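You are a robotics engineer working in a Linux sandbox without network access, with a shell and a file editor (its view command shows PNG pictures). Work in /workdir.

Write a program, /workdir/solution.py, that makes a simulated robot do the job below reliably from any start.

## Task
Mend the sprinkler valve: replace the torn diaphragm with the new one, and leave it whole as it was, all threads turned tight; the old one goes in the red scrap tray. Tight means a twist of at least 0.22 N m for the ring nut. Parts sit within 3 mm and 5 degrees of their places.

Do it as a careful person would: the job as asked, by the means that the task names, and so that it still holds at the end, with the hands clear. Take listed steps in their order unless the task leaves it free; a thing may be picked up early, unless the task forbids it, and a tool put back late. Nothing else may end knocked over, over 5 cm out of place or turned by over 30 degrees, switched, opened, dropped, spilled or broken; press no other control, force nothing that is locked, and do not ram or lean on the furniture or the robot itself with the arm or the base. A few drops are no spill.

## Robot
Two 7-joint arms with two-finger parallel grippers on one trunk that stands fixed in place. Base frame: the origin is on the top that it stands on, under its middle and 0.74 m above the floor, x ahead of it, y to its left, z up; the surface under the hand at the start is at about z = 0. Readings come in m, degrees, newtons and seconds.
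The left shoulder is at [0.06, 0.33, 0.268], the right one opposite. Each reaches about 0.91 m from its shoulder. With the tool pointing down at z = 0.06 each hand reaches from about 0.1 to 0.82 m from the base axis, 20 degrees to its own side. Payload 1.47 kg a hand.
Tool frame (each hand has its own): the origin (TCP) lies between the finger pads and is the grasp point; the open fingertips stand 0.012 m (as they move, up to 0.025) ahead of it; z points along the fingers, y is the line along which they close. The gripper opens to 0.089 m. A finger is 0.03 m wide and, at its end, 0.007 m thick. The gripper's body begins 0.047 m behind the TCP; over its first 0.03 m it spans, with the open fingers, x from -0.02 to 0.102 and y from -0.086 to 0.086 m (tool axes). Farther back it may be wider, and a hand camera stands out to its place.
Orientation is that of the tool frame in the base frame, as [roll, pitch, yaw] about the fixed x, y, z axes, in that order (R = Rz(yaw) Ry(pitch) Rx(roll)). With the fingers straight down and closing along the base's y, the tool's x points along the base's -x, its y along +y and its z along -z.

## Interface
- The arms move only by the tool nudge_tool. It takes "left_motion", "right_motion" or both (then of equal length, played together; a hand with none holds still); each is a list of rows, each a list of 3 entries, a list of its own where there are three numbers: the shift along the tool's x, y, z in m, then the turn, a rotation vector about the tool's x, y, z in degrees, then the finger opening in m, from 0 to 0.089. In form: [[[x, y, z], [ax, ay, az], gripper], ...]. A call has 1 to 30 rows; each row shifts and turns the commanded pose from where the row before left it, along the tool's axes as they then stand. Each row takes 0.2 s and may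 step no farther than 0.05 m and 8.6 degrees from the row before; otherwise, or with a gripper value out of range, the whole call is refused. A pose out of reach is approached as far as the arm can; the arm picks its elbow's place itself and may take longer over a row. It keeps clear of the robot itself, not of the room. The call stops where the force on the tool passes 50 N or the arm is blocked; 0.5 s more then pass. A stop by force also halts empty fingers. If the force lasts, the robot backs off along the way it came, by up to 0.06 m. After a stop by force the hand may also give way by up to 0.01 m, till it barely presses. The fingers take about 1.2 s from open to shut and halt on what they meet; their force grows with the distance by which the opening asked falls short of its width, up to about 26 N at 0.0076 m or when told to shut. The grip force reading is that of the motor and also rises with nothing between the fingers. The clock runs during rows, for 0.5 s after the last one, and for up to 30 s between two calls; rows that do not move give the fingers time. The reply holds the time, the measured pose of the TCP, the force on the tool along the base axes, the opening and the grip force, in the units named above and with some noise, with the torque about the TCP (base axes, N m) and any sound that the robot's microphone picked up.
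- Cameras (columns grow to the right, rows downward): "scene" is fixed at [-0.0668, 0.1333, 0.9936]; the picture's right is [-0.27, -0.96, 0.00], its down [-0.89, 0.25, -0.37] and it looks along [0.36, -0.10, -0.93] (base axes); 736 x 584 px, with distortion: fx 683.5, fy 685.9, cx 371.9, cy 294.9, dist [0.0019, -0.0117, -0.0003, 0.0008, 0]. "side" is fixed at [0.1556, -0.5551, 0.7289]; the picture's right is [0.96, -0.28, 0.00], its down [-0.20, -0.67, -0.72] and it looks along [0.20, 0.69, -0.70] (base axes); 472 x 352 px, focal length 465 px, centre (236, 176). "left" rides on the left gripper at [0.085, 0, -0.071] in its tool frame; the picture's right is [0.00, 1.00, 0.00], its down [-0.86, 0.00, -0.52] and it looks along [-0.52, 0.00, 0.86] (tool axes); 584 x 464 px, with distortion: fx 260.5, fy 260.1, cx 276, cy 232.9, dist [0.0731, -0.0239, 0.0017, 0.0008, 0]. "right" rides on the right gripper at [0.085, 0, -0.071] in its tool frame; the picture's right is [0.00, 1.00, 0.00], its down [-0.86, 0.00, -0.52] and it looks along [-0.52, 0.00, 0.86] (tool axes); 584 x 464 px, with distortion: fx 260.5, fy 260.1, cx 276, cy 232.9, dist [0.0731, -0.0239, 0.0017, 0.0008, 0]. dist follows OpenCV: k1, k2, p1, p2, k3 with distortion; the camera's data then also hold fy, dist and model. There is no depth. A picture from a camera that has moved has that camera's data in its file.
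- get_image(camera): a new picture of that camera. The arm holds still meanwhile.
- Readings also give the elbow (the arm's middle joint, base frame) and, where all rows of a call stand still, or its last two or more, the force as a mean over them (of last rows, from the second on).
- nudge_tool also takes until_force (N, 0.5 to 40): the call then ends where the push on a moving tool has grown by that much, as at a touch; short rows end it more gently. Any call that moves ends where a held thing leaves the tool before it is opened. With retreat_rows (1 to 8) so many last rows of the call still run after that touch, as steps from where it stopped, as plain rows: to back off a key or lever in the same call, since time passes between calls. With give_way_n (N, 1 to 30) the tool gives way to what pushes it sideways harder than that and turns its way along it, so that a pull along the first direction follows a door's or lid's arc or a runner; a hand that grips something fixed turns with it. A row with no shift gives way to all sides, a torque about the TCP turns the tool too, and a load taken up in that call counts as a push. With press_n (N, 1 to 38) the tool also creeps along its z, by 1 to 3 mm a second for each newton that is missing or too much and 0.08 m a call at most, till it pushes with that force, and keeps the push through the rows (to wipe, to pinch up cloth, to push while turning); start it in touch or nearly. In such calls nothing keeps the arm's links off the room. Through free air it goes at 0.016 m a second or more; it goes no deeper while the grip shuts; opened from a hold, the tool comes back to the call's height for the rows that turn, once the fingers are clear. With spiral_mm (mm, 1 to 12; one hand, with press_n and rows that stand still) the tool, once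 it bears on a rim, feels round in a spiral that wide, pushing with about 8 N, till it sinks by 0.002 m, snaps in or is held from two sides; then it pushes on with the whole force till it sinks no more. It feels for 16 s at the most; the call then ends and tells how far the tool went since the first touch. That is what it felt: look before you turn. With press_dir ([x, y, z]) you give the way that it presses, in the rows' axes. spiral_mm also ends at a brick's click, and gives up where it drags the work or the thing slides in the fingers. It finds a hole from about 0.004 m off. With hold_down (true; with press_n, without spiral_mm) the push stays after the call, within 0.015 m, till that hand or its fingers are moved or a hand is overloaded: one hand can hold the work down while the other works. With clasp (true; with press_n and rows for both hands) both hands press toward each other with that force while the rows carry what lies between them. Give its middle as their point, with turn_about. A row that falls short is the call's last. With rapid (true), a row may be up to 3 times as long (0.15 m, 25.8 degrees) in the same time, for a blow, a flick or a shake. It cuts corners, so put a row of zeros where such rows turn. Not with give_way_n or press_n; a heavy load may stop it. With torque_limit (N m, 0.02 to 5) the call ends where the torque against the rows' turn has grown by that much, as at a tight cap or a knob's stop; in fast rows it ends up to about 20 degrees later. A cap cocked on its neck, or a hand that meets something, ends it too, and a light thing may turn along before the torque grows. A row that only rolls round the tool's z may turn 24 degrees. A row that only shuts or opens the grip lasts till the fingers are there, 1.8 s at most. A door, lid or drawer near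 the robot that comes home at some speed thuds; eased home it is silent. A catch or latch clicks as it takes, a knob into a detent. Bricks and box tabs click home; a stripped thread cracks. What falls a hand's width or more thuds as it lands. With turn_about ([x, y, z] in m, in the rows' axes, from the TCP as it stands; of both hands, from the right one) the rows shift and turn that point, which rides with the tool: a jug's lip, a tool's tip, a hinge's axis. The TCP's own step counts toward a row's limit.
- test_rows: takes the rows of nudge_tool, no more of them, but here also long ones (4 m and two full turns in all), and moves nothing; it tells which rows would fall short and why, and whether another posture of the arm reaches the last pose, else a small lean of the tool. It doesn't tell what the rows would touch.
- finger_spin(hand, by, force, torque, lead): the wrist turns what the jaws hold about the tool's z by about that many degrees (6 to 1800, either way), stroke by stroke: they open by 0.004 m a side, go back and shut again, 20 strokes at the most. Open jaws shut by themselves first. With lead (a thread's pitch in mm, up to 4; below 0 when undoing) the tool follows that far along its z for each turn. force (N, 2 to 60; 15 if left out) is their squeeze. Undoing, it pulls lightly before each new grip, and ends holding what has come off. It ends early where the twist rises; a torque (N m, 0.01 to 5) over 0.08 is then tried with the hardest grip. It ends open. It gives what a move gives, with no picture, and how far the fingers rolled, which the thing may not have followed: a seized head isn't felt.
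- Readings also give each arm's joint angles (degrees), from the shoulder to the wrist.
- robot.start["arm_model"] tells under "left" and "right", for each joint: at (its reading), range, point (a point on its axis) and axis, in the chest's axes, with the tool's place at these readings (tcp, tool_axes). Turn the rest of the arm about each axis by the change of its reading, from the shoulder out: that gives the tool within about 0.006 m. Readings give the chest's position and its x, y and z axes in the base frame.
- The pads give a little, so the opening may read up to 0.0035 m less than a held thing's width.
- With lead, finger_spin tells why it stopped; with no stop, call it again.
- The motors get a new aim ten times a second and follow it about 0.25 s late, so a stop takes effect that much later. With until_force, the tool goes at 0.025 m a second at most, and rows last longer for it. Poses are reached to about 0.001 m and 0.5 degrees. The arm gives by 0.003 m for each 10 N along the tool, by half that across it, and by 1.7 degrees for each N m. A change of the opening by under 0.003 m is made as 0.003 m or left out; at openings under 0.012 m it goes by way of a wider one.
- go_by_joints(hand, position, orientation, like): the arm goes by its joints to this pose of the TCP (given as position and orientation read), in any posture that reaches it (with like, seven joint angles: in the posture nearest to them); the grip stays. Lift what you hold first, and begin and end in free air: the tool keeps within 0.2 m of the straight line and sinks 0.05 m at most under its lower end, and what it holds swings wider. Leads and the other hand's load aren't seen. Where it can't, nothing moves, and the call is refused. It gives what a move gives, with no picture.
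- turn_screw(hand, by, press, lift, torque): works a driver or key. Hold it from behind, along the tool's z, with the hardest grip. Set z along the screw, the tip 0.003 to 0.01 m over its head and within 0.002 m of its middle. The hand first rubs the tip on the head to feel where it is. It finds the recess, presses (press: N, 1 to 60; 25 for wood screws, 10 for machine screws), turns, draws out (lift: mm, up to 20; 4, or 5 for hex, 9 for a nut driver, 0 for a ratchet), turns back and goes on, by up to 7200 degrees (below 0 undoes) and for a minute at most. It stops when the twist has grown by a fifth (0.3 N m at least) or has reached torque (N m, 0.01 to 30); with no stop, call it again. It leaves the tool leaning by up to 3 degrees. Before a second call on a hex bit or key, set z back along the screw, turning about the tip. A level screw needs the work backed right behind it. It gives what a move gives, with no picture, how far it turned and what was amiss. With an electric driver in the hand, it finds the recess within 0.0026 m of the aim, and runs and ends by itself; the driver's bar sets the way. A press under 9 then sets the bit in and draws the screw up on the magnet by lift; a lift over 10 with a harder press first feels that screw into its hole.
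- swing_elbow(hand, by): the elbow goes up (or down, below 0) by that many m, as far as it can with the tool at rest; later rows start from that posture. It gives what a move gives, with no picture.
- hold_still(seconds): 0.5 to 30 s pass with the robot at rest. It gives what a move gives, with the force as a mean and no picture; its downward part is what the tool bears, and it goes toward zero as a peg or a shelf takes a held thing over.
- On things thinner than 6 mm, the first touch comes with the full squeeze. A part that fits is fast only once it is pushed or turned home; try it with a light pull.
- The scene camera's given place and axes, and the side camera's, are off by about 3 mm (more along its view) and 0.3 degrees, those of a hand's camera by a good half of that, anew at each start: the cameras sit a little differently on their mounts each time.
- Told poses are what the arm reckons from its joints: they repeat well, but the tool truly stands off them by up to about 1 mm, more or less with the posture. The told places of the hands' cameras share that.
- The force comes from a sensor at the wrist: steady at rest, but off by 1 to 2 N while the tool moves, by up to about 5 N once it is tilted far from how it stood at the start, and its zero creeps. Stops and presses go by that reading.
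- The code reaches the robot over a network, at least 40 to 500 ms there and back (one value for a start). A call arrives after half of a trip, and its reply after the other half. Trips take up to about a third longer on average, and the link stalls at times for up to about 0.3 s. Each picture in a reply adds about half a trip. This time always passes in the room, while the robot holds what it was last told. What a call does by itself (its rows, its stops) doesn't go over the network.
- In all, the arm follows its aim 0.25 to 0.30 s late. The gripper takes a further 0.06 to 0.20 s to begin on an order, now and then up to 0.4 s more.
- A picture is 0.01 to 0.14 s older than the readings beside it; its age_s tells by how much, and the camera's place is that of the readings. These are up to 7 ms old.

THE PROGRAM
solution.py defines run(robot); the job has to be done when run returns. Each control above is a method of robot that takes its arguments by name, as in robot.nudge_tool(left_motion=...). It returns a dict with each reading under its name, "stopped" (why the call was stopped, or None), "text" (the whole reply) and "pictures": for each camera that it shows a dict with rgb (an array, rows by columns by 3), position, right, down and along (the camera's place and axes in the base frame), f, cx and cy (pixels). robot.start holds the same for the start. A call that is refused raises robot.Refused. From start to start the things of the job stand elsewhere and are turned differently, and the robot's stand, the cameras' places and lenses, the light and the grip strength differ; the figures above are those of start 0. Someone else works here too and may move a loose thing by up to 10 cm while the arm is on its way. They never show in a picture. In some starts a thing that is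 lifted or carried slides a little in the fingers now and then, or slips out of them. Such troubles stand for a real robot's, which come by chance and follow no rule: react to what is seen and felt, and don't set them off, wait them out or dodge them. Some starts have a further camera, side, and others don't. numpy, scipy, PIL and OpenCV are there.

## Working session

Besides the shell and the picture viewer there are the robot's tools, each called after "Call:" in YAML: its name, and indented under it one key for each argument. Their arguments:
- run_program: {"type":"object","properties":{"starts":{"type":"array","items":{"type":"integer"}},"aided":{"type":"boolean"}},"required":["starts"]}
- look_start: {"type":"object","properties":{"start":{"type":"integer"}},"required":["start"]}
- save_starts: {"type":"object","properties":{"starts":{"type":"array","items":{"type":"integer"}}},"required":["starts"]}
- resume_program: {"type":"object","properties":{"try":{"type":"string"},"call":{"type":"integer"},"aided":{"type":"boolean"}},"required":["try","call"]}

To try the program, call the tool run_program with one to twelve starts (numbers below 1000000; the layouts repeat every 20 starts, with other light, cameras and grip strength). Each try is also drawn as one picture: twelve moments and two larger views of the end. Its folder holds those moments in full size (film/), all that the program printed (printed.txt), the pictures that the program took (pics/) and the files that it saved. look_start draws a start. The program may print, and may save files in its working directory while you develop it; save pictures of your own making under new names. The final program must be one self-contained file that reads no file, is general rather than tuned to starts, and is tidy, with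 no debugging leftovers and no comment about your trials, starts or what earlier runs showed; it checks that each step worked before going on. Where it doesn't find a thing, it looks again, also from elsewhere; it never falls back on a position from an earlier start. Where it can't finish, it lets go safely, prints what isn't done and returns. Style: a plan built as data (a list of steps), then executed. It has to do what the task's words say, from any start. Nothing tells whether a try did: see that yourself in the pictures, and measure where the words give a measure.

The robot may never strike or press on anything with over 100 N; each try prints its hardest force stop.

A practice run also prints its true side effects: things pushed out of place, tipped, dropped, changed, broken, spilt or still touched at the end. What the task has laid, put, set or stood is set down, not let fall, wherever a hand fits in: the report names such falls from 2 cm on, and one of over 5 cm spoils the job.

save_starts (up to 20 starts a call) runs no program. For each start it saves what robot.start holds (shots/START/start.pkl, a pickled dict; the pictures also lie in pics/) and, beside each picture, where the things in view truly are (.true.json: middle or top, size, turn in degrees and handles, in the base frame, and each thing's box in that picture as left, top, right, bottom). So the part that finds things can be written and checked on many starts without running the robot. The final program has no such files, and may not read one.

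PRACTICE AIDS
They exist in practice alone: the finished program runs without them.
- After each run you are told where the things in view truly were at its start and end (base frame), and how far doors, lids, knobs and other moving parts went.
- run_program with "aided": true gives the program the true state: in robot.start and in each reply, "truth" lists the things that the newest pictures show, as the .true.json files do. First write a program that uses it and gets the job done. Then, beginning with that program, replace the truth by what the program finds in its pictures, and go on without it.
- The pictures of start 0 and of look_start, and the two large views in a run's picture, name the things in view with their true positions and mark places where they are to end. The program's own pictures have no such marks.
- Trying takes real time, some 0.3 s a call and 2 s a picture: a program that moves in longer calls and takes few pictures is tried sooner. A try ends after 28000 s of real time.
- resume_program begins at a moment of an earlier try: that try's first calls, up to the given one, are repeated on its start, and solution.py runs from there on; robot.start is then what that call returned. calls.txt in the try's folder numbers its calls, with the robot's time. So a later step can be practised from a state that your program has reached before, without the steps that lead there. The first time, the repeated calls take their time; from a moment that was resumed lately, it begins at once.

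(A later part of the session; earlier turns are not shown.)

Call:
run_program:
  starts: [4,5,6,7,8,9,10,11,12,13,14,15]
  aided: true

```text
start 4: the program ran to its end; ended at 299 s after 242 calls; force stops 0; side effects: none; picture: runs/014_start4/film.png
truly, at the start (base frame, m): new diaphragm middle [0.143, 0.032, 0.014], turned -53.0 degrees; valve bonnet middle [0.23, 0.07, 0.107], turned -90.0 degrees; ring nut middle [0.23, 0.07, 0.082], turned -90.0 degrees; red scrap tray top [0.171, -0.208, 0.004], turned 108.0 degrees; leaflet middle [0.451, -0.006, 0.133], turned -108.0 degrees; red scrap tray middle [0.171, -0.208, 0.013], turned 108.0 degrees
truly, at the end (base frame, m): new diaphragm middle [0.23, 0.07, 0.084], turned -52.0 degrees; valve bonnet middle [0.23, 0.07, 0.107], turned -90.0 degrees; ring nut middle [0.23, 0.07, 0.082], turned -7.0 degrees; torn diaphragm middle [0.171, -0.208, 0.018], turned -90.0 degrees; red scrap tray top [0.171, -0.208, 0.004], turned 108.0 degrees; leaflet middle [0.451, -0.006, 0.133], turned -108.0 degrees; red scrap tray middle [0.171, -0.208, 0.013], turned 108.0 degrees

start 5: the program ran to its end; ended at 303 s after 240 calls; force stops 0; side effects: none; picture: runs/014_start5/film.png
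truly, at the start (base frame, m): new diaphragm middle [0.184, -0.094, 0.014], turned 170.0 degrees; valve bonnet middle [0.38, 0.12, 0.107], turned -90.0 degrees; ring nut middle [0.38, 0.12, 0.082], turned -90.0 degrees; red scrap tray top [0.4, -0.074, 0.004], turned 8.0 degrees; leaflet middle [0.604, 0.171, 0.133], turned -85.0 degrees; red scrap tray middle [0.4, -0.074, 0.013], turned 8.0 degrees
truly, at the end (base frame, m): new diaphragm middle [0.38, 0.12, 0.084], turned 170.0 degrees; valve bonnet middle [0.379, 0.12, 0.107], turned -90.0 degrees; ring nut middle [0.38, 0.12, 0.082], turned -6.0 degrees; torn diaphragm middle [0.4, -0.074, 0.018], turned -90.0 degrees; red scrap tray top [0.4, -0.074, 0.004], turned 8.0 degrees; leaflet middle [0.604, 0.171, 0.133], turned -85.0 degrees; red scrap tray middle [0.4, -0.074, 0.013], turned 8.0 degrees

start 6: the program ran to its end; ended at 297 s after 246 calls; force stops 0; side effects: none; picture: runs/014_start6/film.png
truly, at the start (base frame, m): new diaphragm middle [0.167, -0.023, 0.014], turned 138.0 degrees; valve bonnet middle [0.33, 0.12, 0.107], turned -90.0 degrees; ring nut middle [0.33, 0.12, 0.082], turned -90.0 degrees; red scrap tray top [0.346, -0.134, 0.004], turned 97.0 degrees; red scrap tray middle [0.346, -0.134, 0.013], turned 97.0 degrees; leaflet middle [0.557, 0.237, 0.133], turned -94.0 degrees
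truly, at the end (base frame, m): new diaphragm middle [0.33, 0.119, 0.084], turned 139.0 degrees; valve bonnet middle [0.33, 0.12, 0.107], turned -90.0 degrees; ring nut middle [0.33, 0.12, 0.082], turned -140.0 degrees; torn diaphragm middle [0.345, -0.135, 0.018], turned -90.0 degrees; red scrap tray top [0.346, -0.134, 0.004], turned 97.0 degrees; leaflet middle [0.557, 0.237, 0.133], turned -94.0 degrees; red scrap tray middle [0.346, -0.134, 0.013], turned 97.0 degrees

start 7: the program ran to its end; ended at 47 s after 40 calls; force stops 0; side effects: sv bonnet is still touched; picture: runs/014_start7/film.png
truly, at the start (base frame, m): new diaphragm middle [0.245, -0.023, 0.014], turned -110.0 degrees; valve bonnet middle [0.23, 0.17, 0.107], turned -90.0 degrees; ring nut middle [0.23, 0.17, 0.082], turned -90.0 degrees; red scrap tray top [0.114, -0.119, 0.004], turned -9.0 degrees; leaflet middle [0.475, 0.085, 0.133], turned -73.0 degrees
truly, at the end (base frame, m): new diaphragm middle [0.245, -0.023, 0.014], turned -110.0 degrees; valve bonnet middle [0.23, 0.17, 0.107], turned 11.0 degrees; ring nut middle [0.23, 0.17, 0.082], turned -90.0 degrees; red scrap tray top [0.114, -0.119, 0.004], turned -9.0 degrees; leaflet middle [0.475, 0.085, 0.133], turned -73.0 degrees; red scrap tray middle [0.114, -0.119, 0.013], turned -9.0 degrees

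start 8: the program ran to its end; ended at 350 s after 244 calls; force stops 0; side effects: none; picture: runs/014_start8/film.png
truly, at the start (base frame, m): new diaphragm middle [0.231, -0.328, 0.014], turned -93.0 degrees; valve bonnet middle [0.23, 0.07, 0.107], turned -90.0 degrees; ring nut middle [0.23, 0.07, 0.082], turned -90.0 degrees; red scrap tray top [0.258, -0.146, 0.004], turned -6.0 degrees; leaflet middle [0.485, 0.102, 0.133], turned -99.0 degrees; red scrap tray middle [0.258, -0.146, 0.013], turned -6.0 degrees
truly, at the end (base frame, m): new diaphragm middle [0.23, 0.07, 0.084], turned 177.0 degrees; valve bonnet middle [0.231, 0.07, 0.107], turned -90.0 degrees; ring nut middle [0.23, 0.07, 0.082], turned -7.0 degrees; torn diaphragm middle [0.259, -0.145, 0.018], turned -90.0 degrees; red scrap tray top [0.258, -0.146, 0.004], turned -6.0 degrees; leaflet middle [0.485, 0.102, 0.133], turned -99.0 degrees; red scrap tray middle [0.258, -0.146, 0.013], turned -6.0 degrees

start 9: the program ran to its end; ended at 374 s after 255 calls; force stops 0; side effects: none; picture: runs/014_start9/film.png
truly, at the start (base frame, m): new diaphragm middle [0.171, -0.042, 0.014], turned 89.0 degrees; valve bonnet middle [0.28, 0.12, 0.107], turned -90.0 degrees; ring nut middle [0.28, 0.12, 0.082], turned -90.0 degrees; red scrap tray top [0.225, -0.16, 0.004], turned -175.0 degrees; leaflet middle [0.556, 0.007, 0.133], turned -90.0 degrees; red scrap tray middle [0.225, -0.16, 0.013], turned -175.0 degrees
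truly, at the end (base frame, m): new diaphragm middle [0.28, 0.119, 0.084], turned 90.0 degrees; valve bonnet middle [0.281, 0.12, 0.107], turned -90.0 degrees; ring nut middle [0.28, 0.12, 0.082], turned -149.0 degrees; torn diaphragm middle [0.226, -0.16, 0.018], turned -90.0 degrees; red scrap tray top [0.225, -0.16, 0.004], turned -175.0 degrees; leaflet middle [0.556, 0.007, 0.133], turned -90.0 degrees; red scrap tray middle [0.225, -0.16, 0.013], turned -175.0 degrees

start 10: the program ran to its end; ended at 379 s after 267 calls; force stops 0; side effects: none; picture: runs/014_start10/film.png
truly, at the start (base frame, m): new diaphragm middle [0.089, -0.048, 0.014], turned 15.0 degrees; valve bonnet middle [0.23, 0.17, 0.107], turned -90.0 degrees; ring nut middle [0.23, 0.17, 0.082], turned -90.0 degrees; red scrap tray top [0.202, -0.103, 0.004], turned 90.0 degrees; leaflet middle [0.453, 0.2, 0.133], turned -76.0 degrees
truly, at the end (base frame, m): valve bonnet middle [0.23, 0.17, 0.107], turned -90.0 degrees; ring nut middle [0.23, 0.17, 0.082], turned -9.0 degrees; torn diaphragm middle [0.202, -0.104, 0.018], turned -90.0 degrees; red scrap tray top [0.202, -0.103, 0.004], turned 90.0 degrees; leaflet middle [0.453, 0.2, 0.133], turned -76.0 degrees; red scrap tray middle [0.202, -0.103, 0.013], turned 90.0 degrees

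start 11: the program ran to its end; ended at 314 s after 260 calls; force stops 0; side effects: none; picture: runs/014_start11/film.png
truly, at the start (base frame, m): new diaphragm middle [0.221, -0.166, 0.014], turned -31.0 degrees; valve bonnet middle [0.28, 0.07, 0.107], turned -90.0 degrees; ring nut middle [0.28, 0.07, 0.082], turned -90.0 degrees; red scrap tray top [0.34, -0.2, 0.004], turned -90.0 degrees; leaflet middle [0.544, 0.144, 0.133], turned -102.0 degrees; red scrap tray middle [0.34, -0.2, 0.013], turned -90.0 degrees
truly, at the end (base frame, m): new diaphragm middle [0.28, 0.07, 0.084], turned -31.0 degrees; valve bonnet middle [0.28, 0.07, 0.107], turned -96.0 degrees; ring nut middle [0.28, 0.07, 0.082], turned -144.0 degrees; torn diaphragm middle [0.34, -0.2, 0.018], turned -90.0 degrees; red scrap tray top [0.34, -0.2, 0.004], turned -90.0 degrees; leaflet middle [0.544, 0.144, 0.133], turned -102.0 degrees; red scrap tray middle [0.34, -0.2, 0.013], turned -90.0 degrees

start 12: the program ran to its end; ended at 90 s after 91 calls; force stops 0; side effects: none; picture: runs/014_start12/film.png
truly, at the start (base frame, m): new diaphragm middle [0.327, 0.154, 0.014], turned -153.0 degrees; valve bonnet middle [0.23, 0.22, 0.107], turned -90.0 degrees; ring nut middle [0.23, 0.22, 0.082], turned -90.0 degrees; red scrap tray top [0.29, -0.05, 0.004], turned -90.0 degrees; leaflet middle [0.513, 0.301, 0.133], turned -86.0 degrees; red scrap tray middle [0.29, -0.05, 0.013], turned -90.0 degrees
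truly, at the end (base frame, m): new diaphragm middle [0.327, 0.154, 0.014], turned -153.0 degrees; valve bonnet middle [0.23, 0.22, 0.107], turned -90.0 degrees; ring nut middle [0.23, 0.22, 0.082], turned -90.0 degrees; red scrap tray top [0.29, -0.05, 0.004], turned -90.0 degrees; leaflet middle [0.513, 0.301, 0.133], turned -86.0 degrees; red scrap tray middle [0.29, -0.05, 0.013], turned -90.0 degrees

start 13: the program ran to its end; ended at 287 s after 237 calls; force stops 0; side effects: none; picture: runs/014_start13/film.png
truly, at the start (base frame, m): new diaphragm middle [0.212, -0.009, 0.014], turned 147.0 degrees; valve bonnet middle [0.38, 0.12, 0.107], turned -90.0 degrees; ring nut middle [0.38, 0.12, 0.082], turned -90.0 degrees; red scrap tray top [0.282, -0.142, 0.004], turned -131.0 degrees; red scrap tray middle [0.282, -0.142, 0.013], turned -131.0 degrees; leaflet middle [0.607, 0.096, 0.133], turned -106.0 degrees
truly, at the end (base frame, m): new diaphragm middle [0.38, 0.12, 0.084], turned 147.0 degrees; valve bonnet middle [0.38, 0.12, 0.107], turned -90.0 degrees; ring nut middle [0.38, 0.12, 0.082], turned 46.0 degrees; torn diaphragm middle [0.281, -0.142, 0.018], turned -90.0 degrees; red scrap tray top [0.282, -0.142, 0.004], turned -131.0 degrees; leaflet middle [0.607, 0.096, 0.133], turned -106.0 degrees; red scrap tray middle [0.282, -0.142, 0.013], turned -131.0 degrees

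start 14: the program ran to its end; ended at 280 s after 242 calls; force stops 0; side effects: none; picture: runs/014_start14/film.png
truly, at the start (base frame, m): new diaphragm middle [0.289, -0.11, 0.014], turned -34.0 degrees; valve bonnet middle [0.33, 0.12, 0.107], turned -90.0 degrees; ring nut middle [0.33, 0.12, 0.082], turned -90.0 degrees; red scrap tray top [0.39, -0.15, 0.004], turned -90.0 degrees; red scrap tray middle [0.39, -0.15, 0.013], turned -90.0 degrees; leaflet middle [0.541, 0.233, 0.133], turned -91.0 degrees
truly, at the end (base frame, m): new diaphragm middle [0.33, 0.12, 0.084], turned -34.0 degrees; valve bonnet middle [0.33, 0.12, 0.107], turned -90.0 degrees; ring nut middle [0.33, 0.12, 0.082], turned -8.0 degrees; torn diaphragm middle [0.39, -0.15, 0.018], turned -90.0 degrees; red scrap tray top [0.39, -0.15, 0.004], turned -90.0 degrees; leaflet middle [0.541, 0.233, 0.133], turned -91.0 degrees; red scrap tray middle [0.39, -0.15, 0.013], turned -90.0 degrees

start 15: the program ran to its end; ended at 298 s after 240 calls; force stops 0; side effects: none; picture: runs/014_start15/film.png
truly, at the start (base frame, m): new diaphragm middle [0.147, 0.031, 0.014], turned 69.0 degrees; valve bonnet middle [0.23, 0.07, 0.107], turned -90.0 degrees; ring nut middle [0.23, 0.07, 0.082], turned -90.0 degrees; red scrap tray top [0.186, -0.182, 0.004], turned -153.0 degrees; leaflet middle [0.472, -0.028, 0.133], turned -100.0 degrees; red scrap tray middle [0.186, -0.182, 0.013], turned -153.0 degrees
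truly, at the end (base frame, m): new diaphragm middle [0.23, 0.069, 0.084], turned 70.0 degrees; valve bonnet middle [0.231, 0.07, 0.107], turned -90.0 degrees; ring nut middle [0.23, 0.07, 0.082], turned -7.0 degrees; torn diaphragm middle [0.186, -0.183, 0.018], turned -90.0 degrees; red scrap tray top [0.186, -0.182, 0.004], turned -153.0 degrees; leaflet middle [0.472, -0.028, 0.133], turned -100.0 degrees; red scrap tray middle [0.186, -0.182, 0.013], turned -153.0 degrees
```

```bash
cd /workdir; ls; cat base.py; cat aided1.py
```

```text
aided1.py
base.py
cam.py
crop.py
ex1.py
mont.py
pics
runs
shots
solution.py
start0
tmp
import math
import numpy as np
import cv2
from scipy.spatial.transform import Rotation as Rot

def down(yaw=0.0, lean=0.0):
    return (Rot.from_euler('z', yaw, degrees=True) * Rot.from_euler('y', -lean, degrees=True)).as_matrix() @ np.diag([-1.0, 1.0, -1.0])

class Arm:
    def __init__(s, robot, hand):
        s.robot, s.hand = robot, hand
        s.take(robot.start)
        s.cp, s.cR = s.p.copy(), s.R.copy()
        s.yaw, s.lean = 0.0, 0.0
        s.grip = min(0.089, robot.start[hand + '_grip_width'])
    def take(s, r):
        h = s.hand
        s.r = r
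        s.p = np.array(r[h + '_position'])
        s.R = Rot.from_euler('xyz', r[h + '_orientation'], degrees=True).as_matrix()
        s.w = r[h + '_grip_width']
        s.f = np.array(r[h + '_wrist_force'])
        return r
    def show(s, tag=''):
        r, h = s.r, s.hand
        print(tag, 't', r['clock'], 'p', r[h + '_position'], 'err', np.round(1000 * (s.p - s.cp), 1), np.round(Rot.from_matrix(s.R @ s.cR.T).as_rotvec(degrees=True), 1), 'F', r[h + '_wrist_force'], 'T', r[h + '_torque'], 'w', s.w, 'gf', r[h + '_gripper_force'], 'q', [round(q) for q in r[h + '_joint angles']], (r['stopped'] or '')[:90])
    def go(s, p=None, yaw=None, lean=0.0, step=0.04, turn=8.0, grip=None, hold=0, **k):
        p = s.cp.copy() if p is None else np.asarray(p, float)
        yaw = s.yaw if yaw is None else yaw
        g = s.grip = s.grip if grip is None else grip
        n = max(1, math.ceil(np.linalg.norm(p - s.cp) / step), math.ceil((abs(yaw - s.yaw) + abs(lean - s.lean)) / turn))
        way = [(s.cp + (p - s.cp) * i / n, s.yaw + (yaw - s.yaw) * i / n, s.lean + (lean - s.lean) * i / n) for i in range(1, n + 1)]
        way += [way[-1]] * hold
        for i in range(0, len(way), 30):
            rows, p0 = [], s.cp
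            for q, y, l in way[i:i + 30]:
                R = down(y, l)
                rows.append([(s.cR.T @ (q - s.cp)).tolist(), Rot.from_matrix(s.cR.T @ R).as_rotvec(degrees=True).tolist(), g])
                s.cp, s.cR, s.yaw, s.lean = q, R, y, l
            r = s.take(s.robot.nudge_tool(**{s.hand + '_motion': rows}, **k))
            if r['stopped']:
                d = s.cp - p0
                ym = math.degrees(math.atan2(-s.R[0, 1], s.R[1, 1]))
                if 'measured one' in r['stopped']:
                    s.cp, s.cR = s.p.copy(), s.R.copy()
                    s.yaw += (ym - s.yaw + 180) % 360 - 180
                else:
                    if np.linalg.norm(d) > 1e-6: s.cp = p0 + d * ((s.p - p0) @ d) / (d @ d)
                    if abs(way[0][1] - way[-1][1]) > 1:
                        s.yaw += (ym - s.yaw + 180) % 360 - 180; s.cR = down(s.yaw)
                break
        if not r['stopped'] and np.linalg.norm(s.f) < 2.5 and np.linalg.norm(s.p - s.cp) < 0.004:
            s.cp = s.cp + 0.35 * (s.p - s.cp)
            s.cR = Rot.from_rotvec(0.35 * Rot.from_matrix(s.R @ s.cR.T).as_rotvec()).as_matrix() @ s.cR
        return r
    def by(s, dz, **k):
        return s.go(s.cp + [0, 0, dz], **k)
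    def set_grip(s, g):
        s.grip = g
        return s.take(s.robot.nudge_tool(**{s.hand + '_motion': [[[0, 0, 0], [0, 0, 0], g]]}))
    def pic(s, cam=None):
        cam = cam or s.hand
        r = s.robot.get_image(camera=cam)
        s.last = r
        return r['pictures'][cam]
    def look(s, target, dist, yaw=0.0, elev=59.0, **k):
        R = down(yaw, 58.9 - elev)
        c = np.asarray(target) - dist * (R @ np.array([-0.516, 0, 0.8565]))
        return s.go(c - R @ np.array([0.085, 0, -0.071]), yaw, 58.9 - elev, **k)

def truth(r, tag='', skip=('leaflet', 'red scrap tray')):
    print('   TRUTH', tag, [(t['name'], t['centre'], t['yaw'], t['tilt'], t['size'][0], t['foot_top_z']) for t in r.get('truth', []) if 'centre' in t and t['name'] not in skip])
def extra(r):
    skip = ('clock', 'left_', 'right_', 'chest', 'left joints', 'right joints')
    print('   TEXT', [l for l in r['text'].split('\n') if not l.startswith(skip)])
def setdown(A, z, f=3):
    A.go([A.cp[0], A.cp[1], z + 0.008])
    r = A.go([A.cp[0], A.cp[1], z - 0.006], step=0.001, until_force=f); A.show('down')
NAMES = dict(nut='ring nut', bonnet='valve bonnet', spring='valve spring', old='torn diaphragm', new='new diaphragm')
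GZ = dict(nut=0.026, bonnet=0.063, spring=0.035, old=0.039, new=0.039)
SEAT = dict(nut=0.0795, bonnet=0.075, spring=0.074, old=0.070, new=0.070)
OPEN = dict(nut=0.075, bonnet=0.042, spring=0.032, old=0.026, new=0.026)
WID = dict(nut=0.0587, bonnet=0.024, spring=0.016, old=0.0084, new=0.0084)
HOVER = dict(nut=0.148, bonnet=0.104, spring=0.102, old=0.088, new=0.088)
class Fail(Exception): pass
def run(robot):
    import pickle
    L, Rr = Arm(robot, 'left'), Arm(robot, 'right')
    K, log = {}, []
    def see(tag, cam=None):
        pic = L.pic(cam)
        for t in L.last['truth']:
            if 'centre' in t:
                if t['name'] in K and t['name'] != held[0] and np.linalg.norm(np.subtract(K[t['name']]['centre'], t['centre'])) > 0.004: print('   MOVED', t['name'], K[t['name']]['centre'], t['centre'], t['tilt'], 'at', tag, L.r['clock'])
                K[t['name']] = t
        log.append(dict(tag=tag, pic=pic, truth=L.last['truth'], p=L.p, R=L.R, w=L.w, held=held[0], clock=L.r['clock']))
    held = [None]
    def inhand(k, tag):
        see(k + ':' + tag); t = K[NAMES[k]]
        print('  ', k, tag, L.r['clock'], np.round(1000 * L.R.T @ (np.array(t['centre']) - L.p), 1), 'tilt', t['tilt'], 'w', L.w, (L.r['stopped'] or '')[:80])
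        if abs(L.w - WID[k]) > 0.003:
            L.go(hold=8); see('dropped'); see('dropped', 'scene'); print('   DROPPED', K[NAMES[k]], L.p, [l for l in L.r['text'].split('\n') if not l.startswith(('clock', 'left', 'right', 'chest'))]); return False
        return True
    def reach(p, y):
        rows, q, R = [], L.cp, L.cR
        for pp, yy in (([p[0], p[1], 0.19], (y + L.yaw) / 2), ([p[0], p[1], 0.19], y), (p, y)):
            R2 = down(yy); rows.append([(R.T @ (np.array(pp) - q)).tolist(), Rot.from_matrix(R.T @ R2).as_rotvec(degrees=True).tolist(), 0.03]); q, R = np.array(pp), R2
        return 'every row' in robot.test_rows(left_motion=rows)['text']
    def yaw_for(p):
        for y in (0, -25, 30, 60, 90, 270, 240, 120, 150, 180, 210):
            cam = np.array(p[:2]) - 0.085 * np.array([math.cos(math.radians(y)), math.sin(math.radians(y))])
            if np.linalg.norm(cam - V) > 0.05 and reach(p, y): return y
        raise Fail('reach')
    def travel(xy, yaw, z, grip=None):
        if L.cp[2] < z: L.go([L.cp[0], L.cp[1], z])
        return L.go([xy[0], xy[1], L.cp[2]], yaw, grip=grip)
    def pick(k, onvalve=False):
        for attempt in range(4):
            t = K[NAMES[k]]
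            if t['tilt'] > 10: raise Fail('lying ' + k)
            c = np.array(t['centre'][:2]); z = t['foot_top_z'][0] + GZ[k]
            travel(c, 0 if onvalve else yaw_for([*c, z]), 0.19, OPEN[k]); see(k + ':far')
            L.go([*c, z + 0.05]); see(k + ':hover')
            if np.linalg.norm(K[NAMES[k]]['centre'][:2] - c) > 0.003: continue
            L.go([*c, z + 0.015]); L.go([*c, z], step=0.004, until_force=6); see(k + ':open')
            if np.linalg.norm(K[NAMES[k]]['centre'][:2] - c) > 0.003: continue
            L.set_grip(0.0); held[0] = NAMES[k]
            if not inhand(k, 'gripped'): continue
            L.by(0.03, step=0.005)
            if inhand(k, 'lifted'): return
            L.set_grip(OPEN[k])
        raise Fail('pick')
    def carry(k, xy, yaw):
        z = max(HOVER[k], 0.105) + GZ[k]
        if L.cp[2] < z:
            L.go([L.cp[0], L.cp[1], z], step=0.02)
            if not inhand(k, 'up'): return False
        L.go([*xy, L.cp[2]], yaw, step=0.03)
        return inhand(k, 'carried')
    def release(k):
        L.set_grip(OPEN[k]); see(k + ':released'); held[0] = None; L.by(0.04); see(k + ':after'); t = K[NAMES[k]]; print(k, 'put', t['centre'], t['tilt'])
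    def put(k, xy, floor=0.0):
        while True:
            if carry(k, xy, yaw_for([*xy, GZ[k]])):
                L.go([*xy, floor + GZ[k] + 0.018], step=0.03)
                if inhand(k, 'low'): break
            pick(k)
        L.go([*xy, floor + GZ[k] - 0.005], step=0.002, until_force=2.5); L.show('  down'); release(k)
    def insert(k):
        while True:
            if carry(k, V, 0):
                L.go([*V, HOVER[k] + GZ[k]], step=0.01)
                if inhand(k, 'hover'): break
            pick(k)
        off = np.array(K[NAMES[k]]['centre'][:2]) - L.p[:2]
        xy = V - (off if np.linalg.norm(off) > 0.0012 else 0)
        if k == 'nut': L.go([*xy, 0.105 + GZ[k]], step=0.01)
        L.go([*xy, L.cp[2]])
        L.go([*xy, SEAT[k] + GZ[k] - 0.004], step=0.002, until_force=5); L.show('  in'); inhand(k, 'inserted')
    def spots():
        out = []
        lf, tr, nd = K['leaflet'], K['red scrap tray'], K['new diaphragm']
        G = [np.array([x, y]) for x in np.arange(0.11, V[0] + 0.2, 0.01) for y in np.arange(-0.25, 0.4, 0.01)]
        a = math.radians(lf['yaw'] + 90); G = [g for g in G if (g - lf['centre'][:2]) @ [math.cos(a), math.sin(a)] < -0.145]
        for g in sorted(G, key=lambda g: np.linalg.norm(g - V)):
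            d = np.abs(g - V)
            if (d[0] < 0.09 and d[1] < 0.195) or np.linalg.norm(g - tr['centre'][:2]) < 0.115 or np.linalg.norm(g - nd['centre'][:2]) < 0.08 or np.linalg.norm(g - [0.06, 0.33]) < 0.2 or np.linalg.norm(g - [0.06, -0.33]) < 0.22 or any(np.linalg.norm(g - o) < 0.075 for o in out): continue
            out.append(g)
            if len(out) == 3: return out
        raise Fail('spots')
    try:
        Rr.go([0.28, -0.52, 0.40]); L.take(Rr.r); L.go([0.28, 0.45, 0.40]); see('survey', 'scene')
        V = np.array(K['ring nut']['centre'][:2])
        L.go([V[0] - 0.02, V[1], 0.33]); see('high')
        L.go([*V, 0.2], grip=0.078); see('valve')
        if 'red scrap tray' not in K: L.go([0.22, -0.1, 0.3]); see('search'); L.go([*V, 0.2])
        S = spots(); print('V', V, 'spots', S)
        L.go([*V, 0.098]); see('valve:low'); held[0] = 'ring nut'
        for i in range(6):
            L.set_grip(0.0)
            L.go(L.cp + [0, 0, 0.0019], 225, turn=12)
            z = L.cp[2]
            if i >= 2:
                r = L.by(0.004, step=0.001, until_force=6)
                if not r['stopped'] and L.f[2] > -3: break
                L.go([*V, z])
            L.set_grip(0.072); L.go(None, 0, turn=22)
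        print('strokes', i + 1); L.show()
        inhand('nut', 'free'); L.go([*V, 0.175], step=0.01); inhand('nut', 'lifted'); put('nut', S[2])
        pick('bonnet', True); put('bonnet', S[1])
        pick('spring', True); put('spring', S[0])
        pick('old', True); put('old', K['red scrap tray']['centre'][:2], 0.004)
        for k in ('new', 'spring', 'bonnet'):
            pick(k); insert(k); release(k)
        pick('nut'); insert('nut')
        for i in range(7):
            z = max(0.098, 0.1055 - 0.0019 * i)
            L.set_grip(0.072); L.go([*V, z], 225, turn=22); see('nut:stroke'); L.set_grip(0.0)
            r = L.go(L.cp - [0, 0, 0.0019], 0, turn=10, torque_limit=0.25)
            if r['stopped']: print('tight at', i, L.yaw)
            if r['stopped'] and i > 2: break
        L.set_grip(0.072); L.go([*V, z], 100, turn=22)
        r = L.take(robot.finger_spin(hand='left', by=90, force=25, lead=3.0, torque=0.4)); extra(r)
        L.by(0.08); see('end'); print(K['ring nut'])
    except Fail as e:
        print('FAIL', e)
    print(' ' * 2500)
    pickle.dump(log, open('log.pkl', 'wb'))
```

```bash
cd /workdir; ls runs; grep -E "MOVED|DROP|FAIL|Error|Trace" runs/014*/printed.txt; tail -20 runs/014_start7/printed.txt | cut -c1-400; echo; tail -20 runs/014_start12/printed.txt | cut -c1-400
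```

```text
002_start0
003_start0
004_start0
005_start0
006_start0
007_start0
008_start0
009_start0
010_start0
011_start0
012_start1
012_start2
012_start3
012_start4
013_start1
013_start2
013_start3
013_start4
014_start10
014_start11
014_start12
014_start13
014_start14
014_start15
014_start4
014_start5
014_start6
014_start7
014_start8
014_start9
runs/014_start10/printed.txt:   MOVED new diaphragm [0.089, -0.048, 0.014] [0.064, -0.094, 0.014] 0 at new:open 166.3
runs/014_start10/printed.txt:   DROPPED {'name': 'valve bonnet', 'centre': [0.329, 0.088, 0.032], 'size': [0.047, 0.047, 0.063], 'yaw': -90.0, 'tilt': 0, 'foot_top_z': [0.0, 0.063]} [0.3299 0.0891 0.1673] []
runs/014_start11/printed.txt:   MOVED ring nut [0.191, -0.01, 0.01] [0.182, 0.03, 0.01] 0 at nut:hover 218.3
runs/014_start11/printed.txt:   MOVED ring nut [0.182, 0.03, 0.01] [0.169, 0.087, 0.01] 0 at nut:far 220.9
runs/014_start12/printed.txt:   DROPPED {'name': 'ring nut', 'centre': [0.23, 0.22, 0.082], 'size': [0.059, 0.059, 0.019], 'yaw': -90.0, 'tilt': 0, 'foot_top_z': [0.072, 0.091]} [0.2231 0.2204 0.2478] []
runs/014_start12/printed.txt:   DROPPED {'name': 'ring nut', 'centre': [0.23, 0.22, 0.082], 'size': [0.059, 0.059, 0.019], 'yaw': -90.0, 'tilt': 0, 'foot_top_z': [0.072, 0.091]} [0.2231 0.2202 0.3154] []
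runs/014_start12/printed.txt:   DROPPED {'name': 'ring nut', 'centre': [0.23, 0.22, 0.082], 'size': [0.059, 0.059, 0.019], 'yaw': -90.0, 'tilt': 0, 'foot_top_z': [0.072, 0.091]} [0.0928 0.1663 0.3156] []
runs/014_start12/printed.txt:   DROPPED {'name': 'ring nut', 'centre': [0.23, 0.22, 0.082], 'size': [0.059, 0.059, 0.019], 'yaw': -90.0, 'tilt': 0, 'foot_top_z': [0.072, 0.091]} [0.2232 0.2201 0.2382] []
runs/014_start12/printed.txt:   DROPPED {'name': 'ring nut', 'centre': [0.23, 0.22, 0.082], 'size': [0.059, 0.059, 0.019], 'yaw': -90.0, 'tilt': 0, 'foot_top_z': [0.072, 0.091]} [0.2227 0.2196 0.2378] []
runs/014_start12/printed.txt:   DROPPED {'name': 'ring nut', 'centre': [0.23, 0.22, 0.082], 'size': [0.059, 0.059, 0.019], 'yaw': -90.0, 'tilt': 0, 'foot_top_z': [0.072, 0.091]} [0.2232 0.2199 0.2385] []
runs/014_start12/printed.txt:   DROPPED {'name': 'ring nut', 'centre': [0.23, 0.22, 0.082], 'size': [0.059, 0.059, 0.019], 'yaw': -90.0, 'tilt': 0, 'foot_top_z': [0.072, 0.091]} [0.2231 0.2201 0.238 ] []
runs/014_start12/printed.txt:FAIL pick
runs/014_start7/printed.txt:   DROPPED {'name': 'ring nut', 'centre': [0.23, 0.17, 0.082], 'size': [0.059, 0.059, 0.019], 'yaw': -90.0, 'tilt': 0, 'foot_top_z': [0.072, 0.091]} [0.2296 0.17   0.1179] []
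runs/014_start7/printed.txt:   DROPPED {'name': 'ring nut', 'centre': [0.23, 0.17, 0.082], 'size': [0.059, 0.059, 0.019], 'yaw': -90.0, 'tilt': 0, 'foot_top_z': [0.072, 0.091]} [0.2296 0.1701 0.1179] []
runs/014_start7/printed.txt:FAIL reach
runs/014_start9/printed.txt:   MOVED valve spring [0.191, 0.117, 0.013] [0.131, 0.098, 0.013] 0 at spring:open 207.8
V [0.23 0.17] spots [array([0.14, 0.14]), array([0.14, 0.06]), array([0.33, 0.06])]
strokes 3
 t 38.3 p [0.2296, 0.17, 0.1179] err [-0.4  0.  10.2] [-1.000e-01  1.000e-01  1.477e+02] F [0.1, -0.5, -1.7] T [-0.09, 0.0, -0.01] w 0.034 gf 27.7 q [-35, -111, 64, 163, 71, 117, 175] 
   nut free 38.3 [-0.4 -0.  35.9] tilt 0 w 0.034 
   DROPPED {'name': 'ring nut', 'centre': [0.23, 0.17, 0.082], 'size': [0.059, 0.059, 0.019], 'yaw': -90.0, 'tilt': 0, 'foot_top_z': [0.072, 0.091]} [0.2296 0.17   0.1179] []
   nut lifted 42.5 [-0.4 -0.1 35.9] tilt 0 w 0.034 
   DROPPED {'name': 'ring nut', 'centre': [0.23, 0.17, 0.082], 'size': [0.059, 0.059, 0.019], 'yaw': -90.0, 'tilt': 0, 'foot_top_z': [0.072, 0.091]} [0.2296 0.1701 0.1179] []
FAIL reach
                                                                                                                                                                                                                                                                                                                                                                                                                

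V [0.23 0.22] spots [array([0.33, 0.24]), array([0.14, 0.14]), array([0.33, 0.32])]
strokes 3
 t 26.2 p [0.2231, 0.2203, 0.2479] err [ -6.9   0.3 140.2] [1.000e-01 1.000e-01 1.574e+02] F [0.0, -0.2, -0.2] T [0.03, 0.03, 0.0] w 0.0 gf 17.8 q [-45, -92, 37, 152, 41, 114, 175] 
   nut free 26.2 [ -6.6  -2.9 165.9] tilt 0 w 0.0 
   DROPPED {'name': 'ring nut', 'centre': [0.23, 0.22, 0.082], 'size': [0.059, 0.059, 0.019], 'yaw': -90.0, 'tilt': 0, 'foot_top_z': [0.072, 0.091]} [0.2231 0.2204 0.2478] []
   nut lifted 31.1 [ -6.6  -3.  233.7] tilt 0 w 0.0 
   DROPPED {'name': 'ring nut', 'centre': [0.23, 0.22, 0.082], 'size': [0.059, 0.059, 0.019], 'yaw': -90.0, 'tilt': 0, 'foot_top_z': [0.072, 0.091]} [0.2231 0.2202 0.3154] []
   nut carried 40.6 [ 106.  -102.   233.7] tilt 0 w 0.0 
   DROPPED {'name': 'ring nut', 'centre': [0.23, 0.22, 0.082], 'size': [0.059, 0.059, 0.019], 'yaw': -90.0, 'tilt': 0, 'foot_top_z': [0.072, 0.091]} [0.0928 0.1663 0.3156] []
   nut gripped 51.7 [  6.3  -2.2 156.2] tilt 0 w 0.0 
   DROPPED {'name': 'ring nut', 'centre': [0.23, 0.22, 0.082], 'size': [0.059, 0.059, 0.019], 'yaw': -90.0, 'tilt': 0, 'foot_top_z': [0.072, 0.091]} [0.2232 0.2201 0.2382] []
   nut gripped 63.3 [  6.6  -2.9 155.8] tilt 0 w 0.0 
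   DROPPED {'name': 'ring nut', 'centre': [0.23, 0.22, 0.082], 'size': [0.059, 0.059, 0.019], 'yaw': -90.0, 'tilt': 0, 'foot_top_z': [0.072, 0.091]} [0.2227 0.2196 0.2378] []
   nut gripped 74.9 [  6.5  -2.4 156.5] tilt 0 w 0.0 
   DROPPED {'name': 'ring nut', 'centre': [0.23, 0.22, 0.082], 'size': [0.059, 0.059, 0.019], 'yaw': -90.0, 'tilt': 0, 'foot_top_z': [0.072, 0.091]} [0.2232 0.2199 0.2385] []
   nut gripped 86.6 [  6.7  -2.3 156. ] tilt 0 w 0.0 
   DROPPED {'name': 'ring nut', 'centre': [0.23, 0.22, 0.082], 'size': [0.059, 0.059, 0.019], 'yaw': -90.0, 'tilt': 0, 'foot_top_z': [0.072, 0.091]} [0.2231 0.2201 0.238 ] []
FAIL pick
                                                                                                                                                                                                                                                                                                                                                                                                                
```

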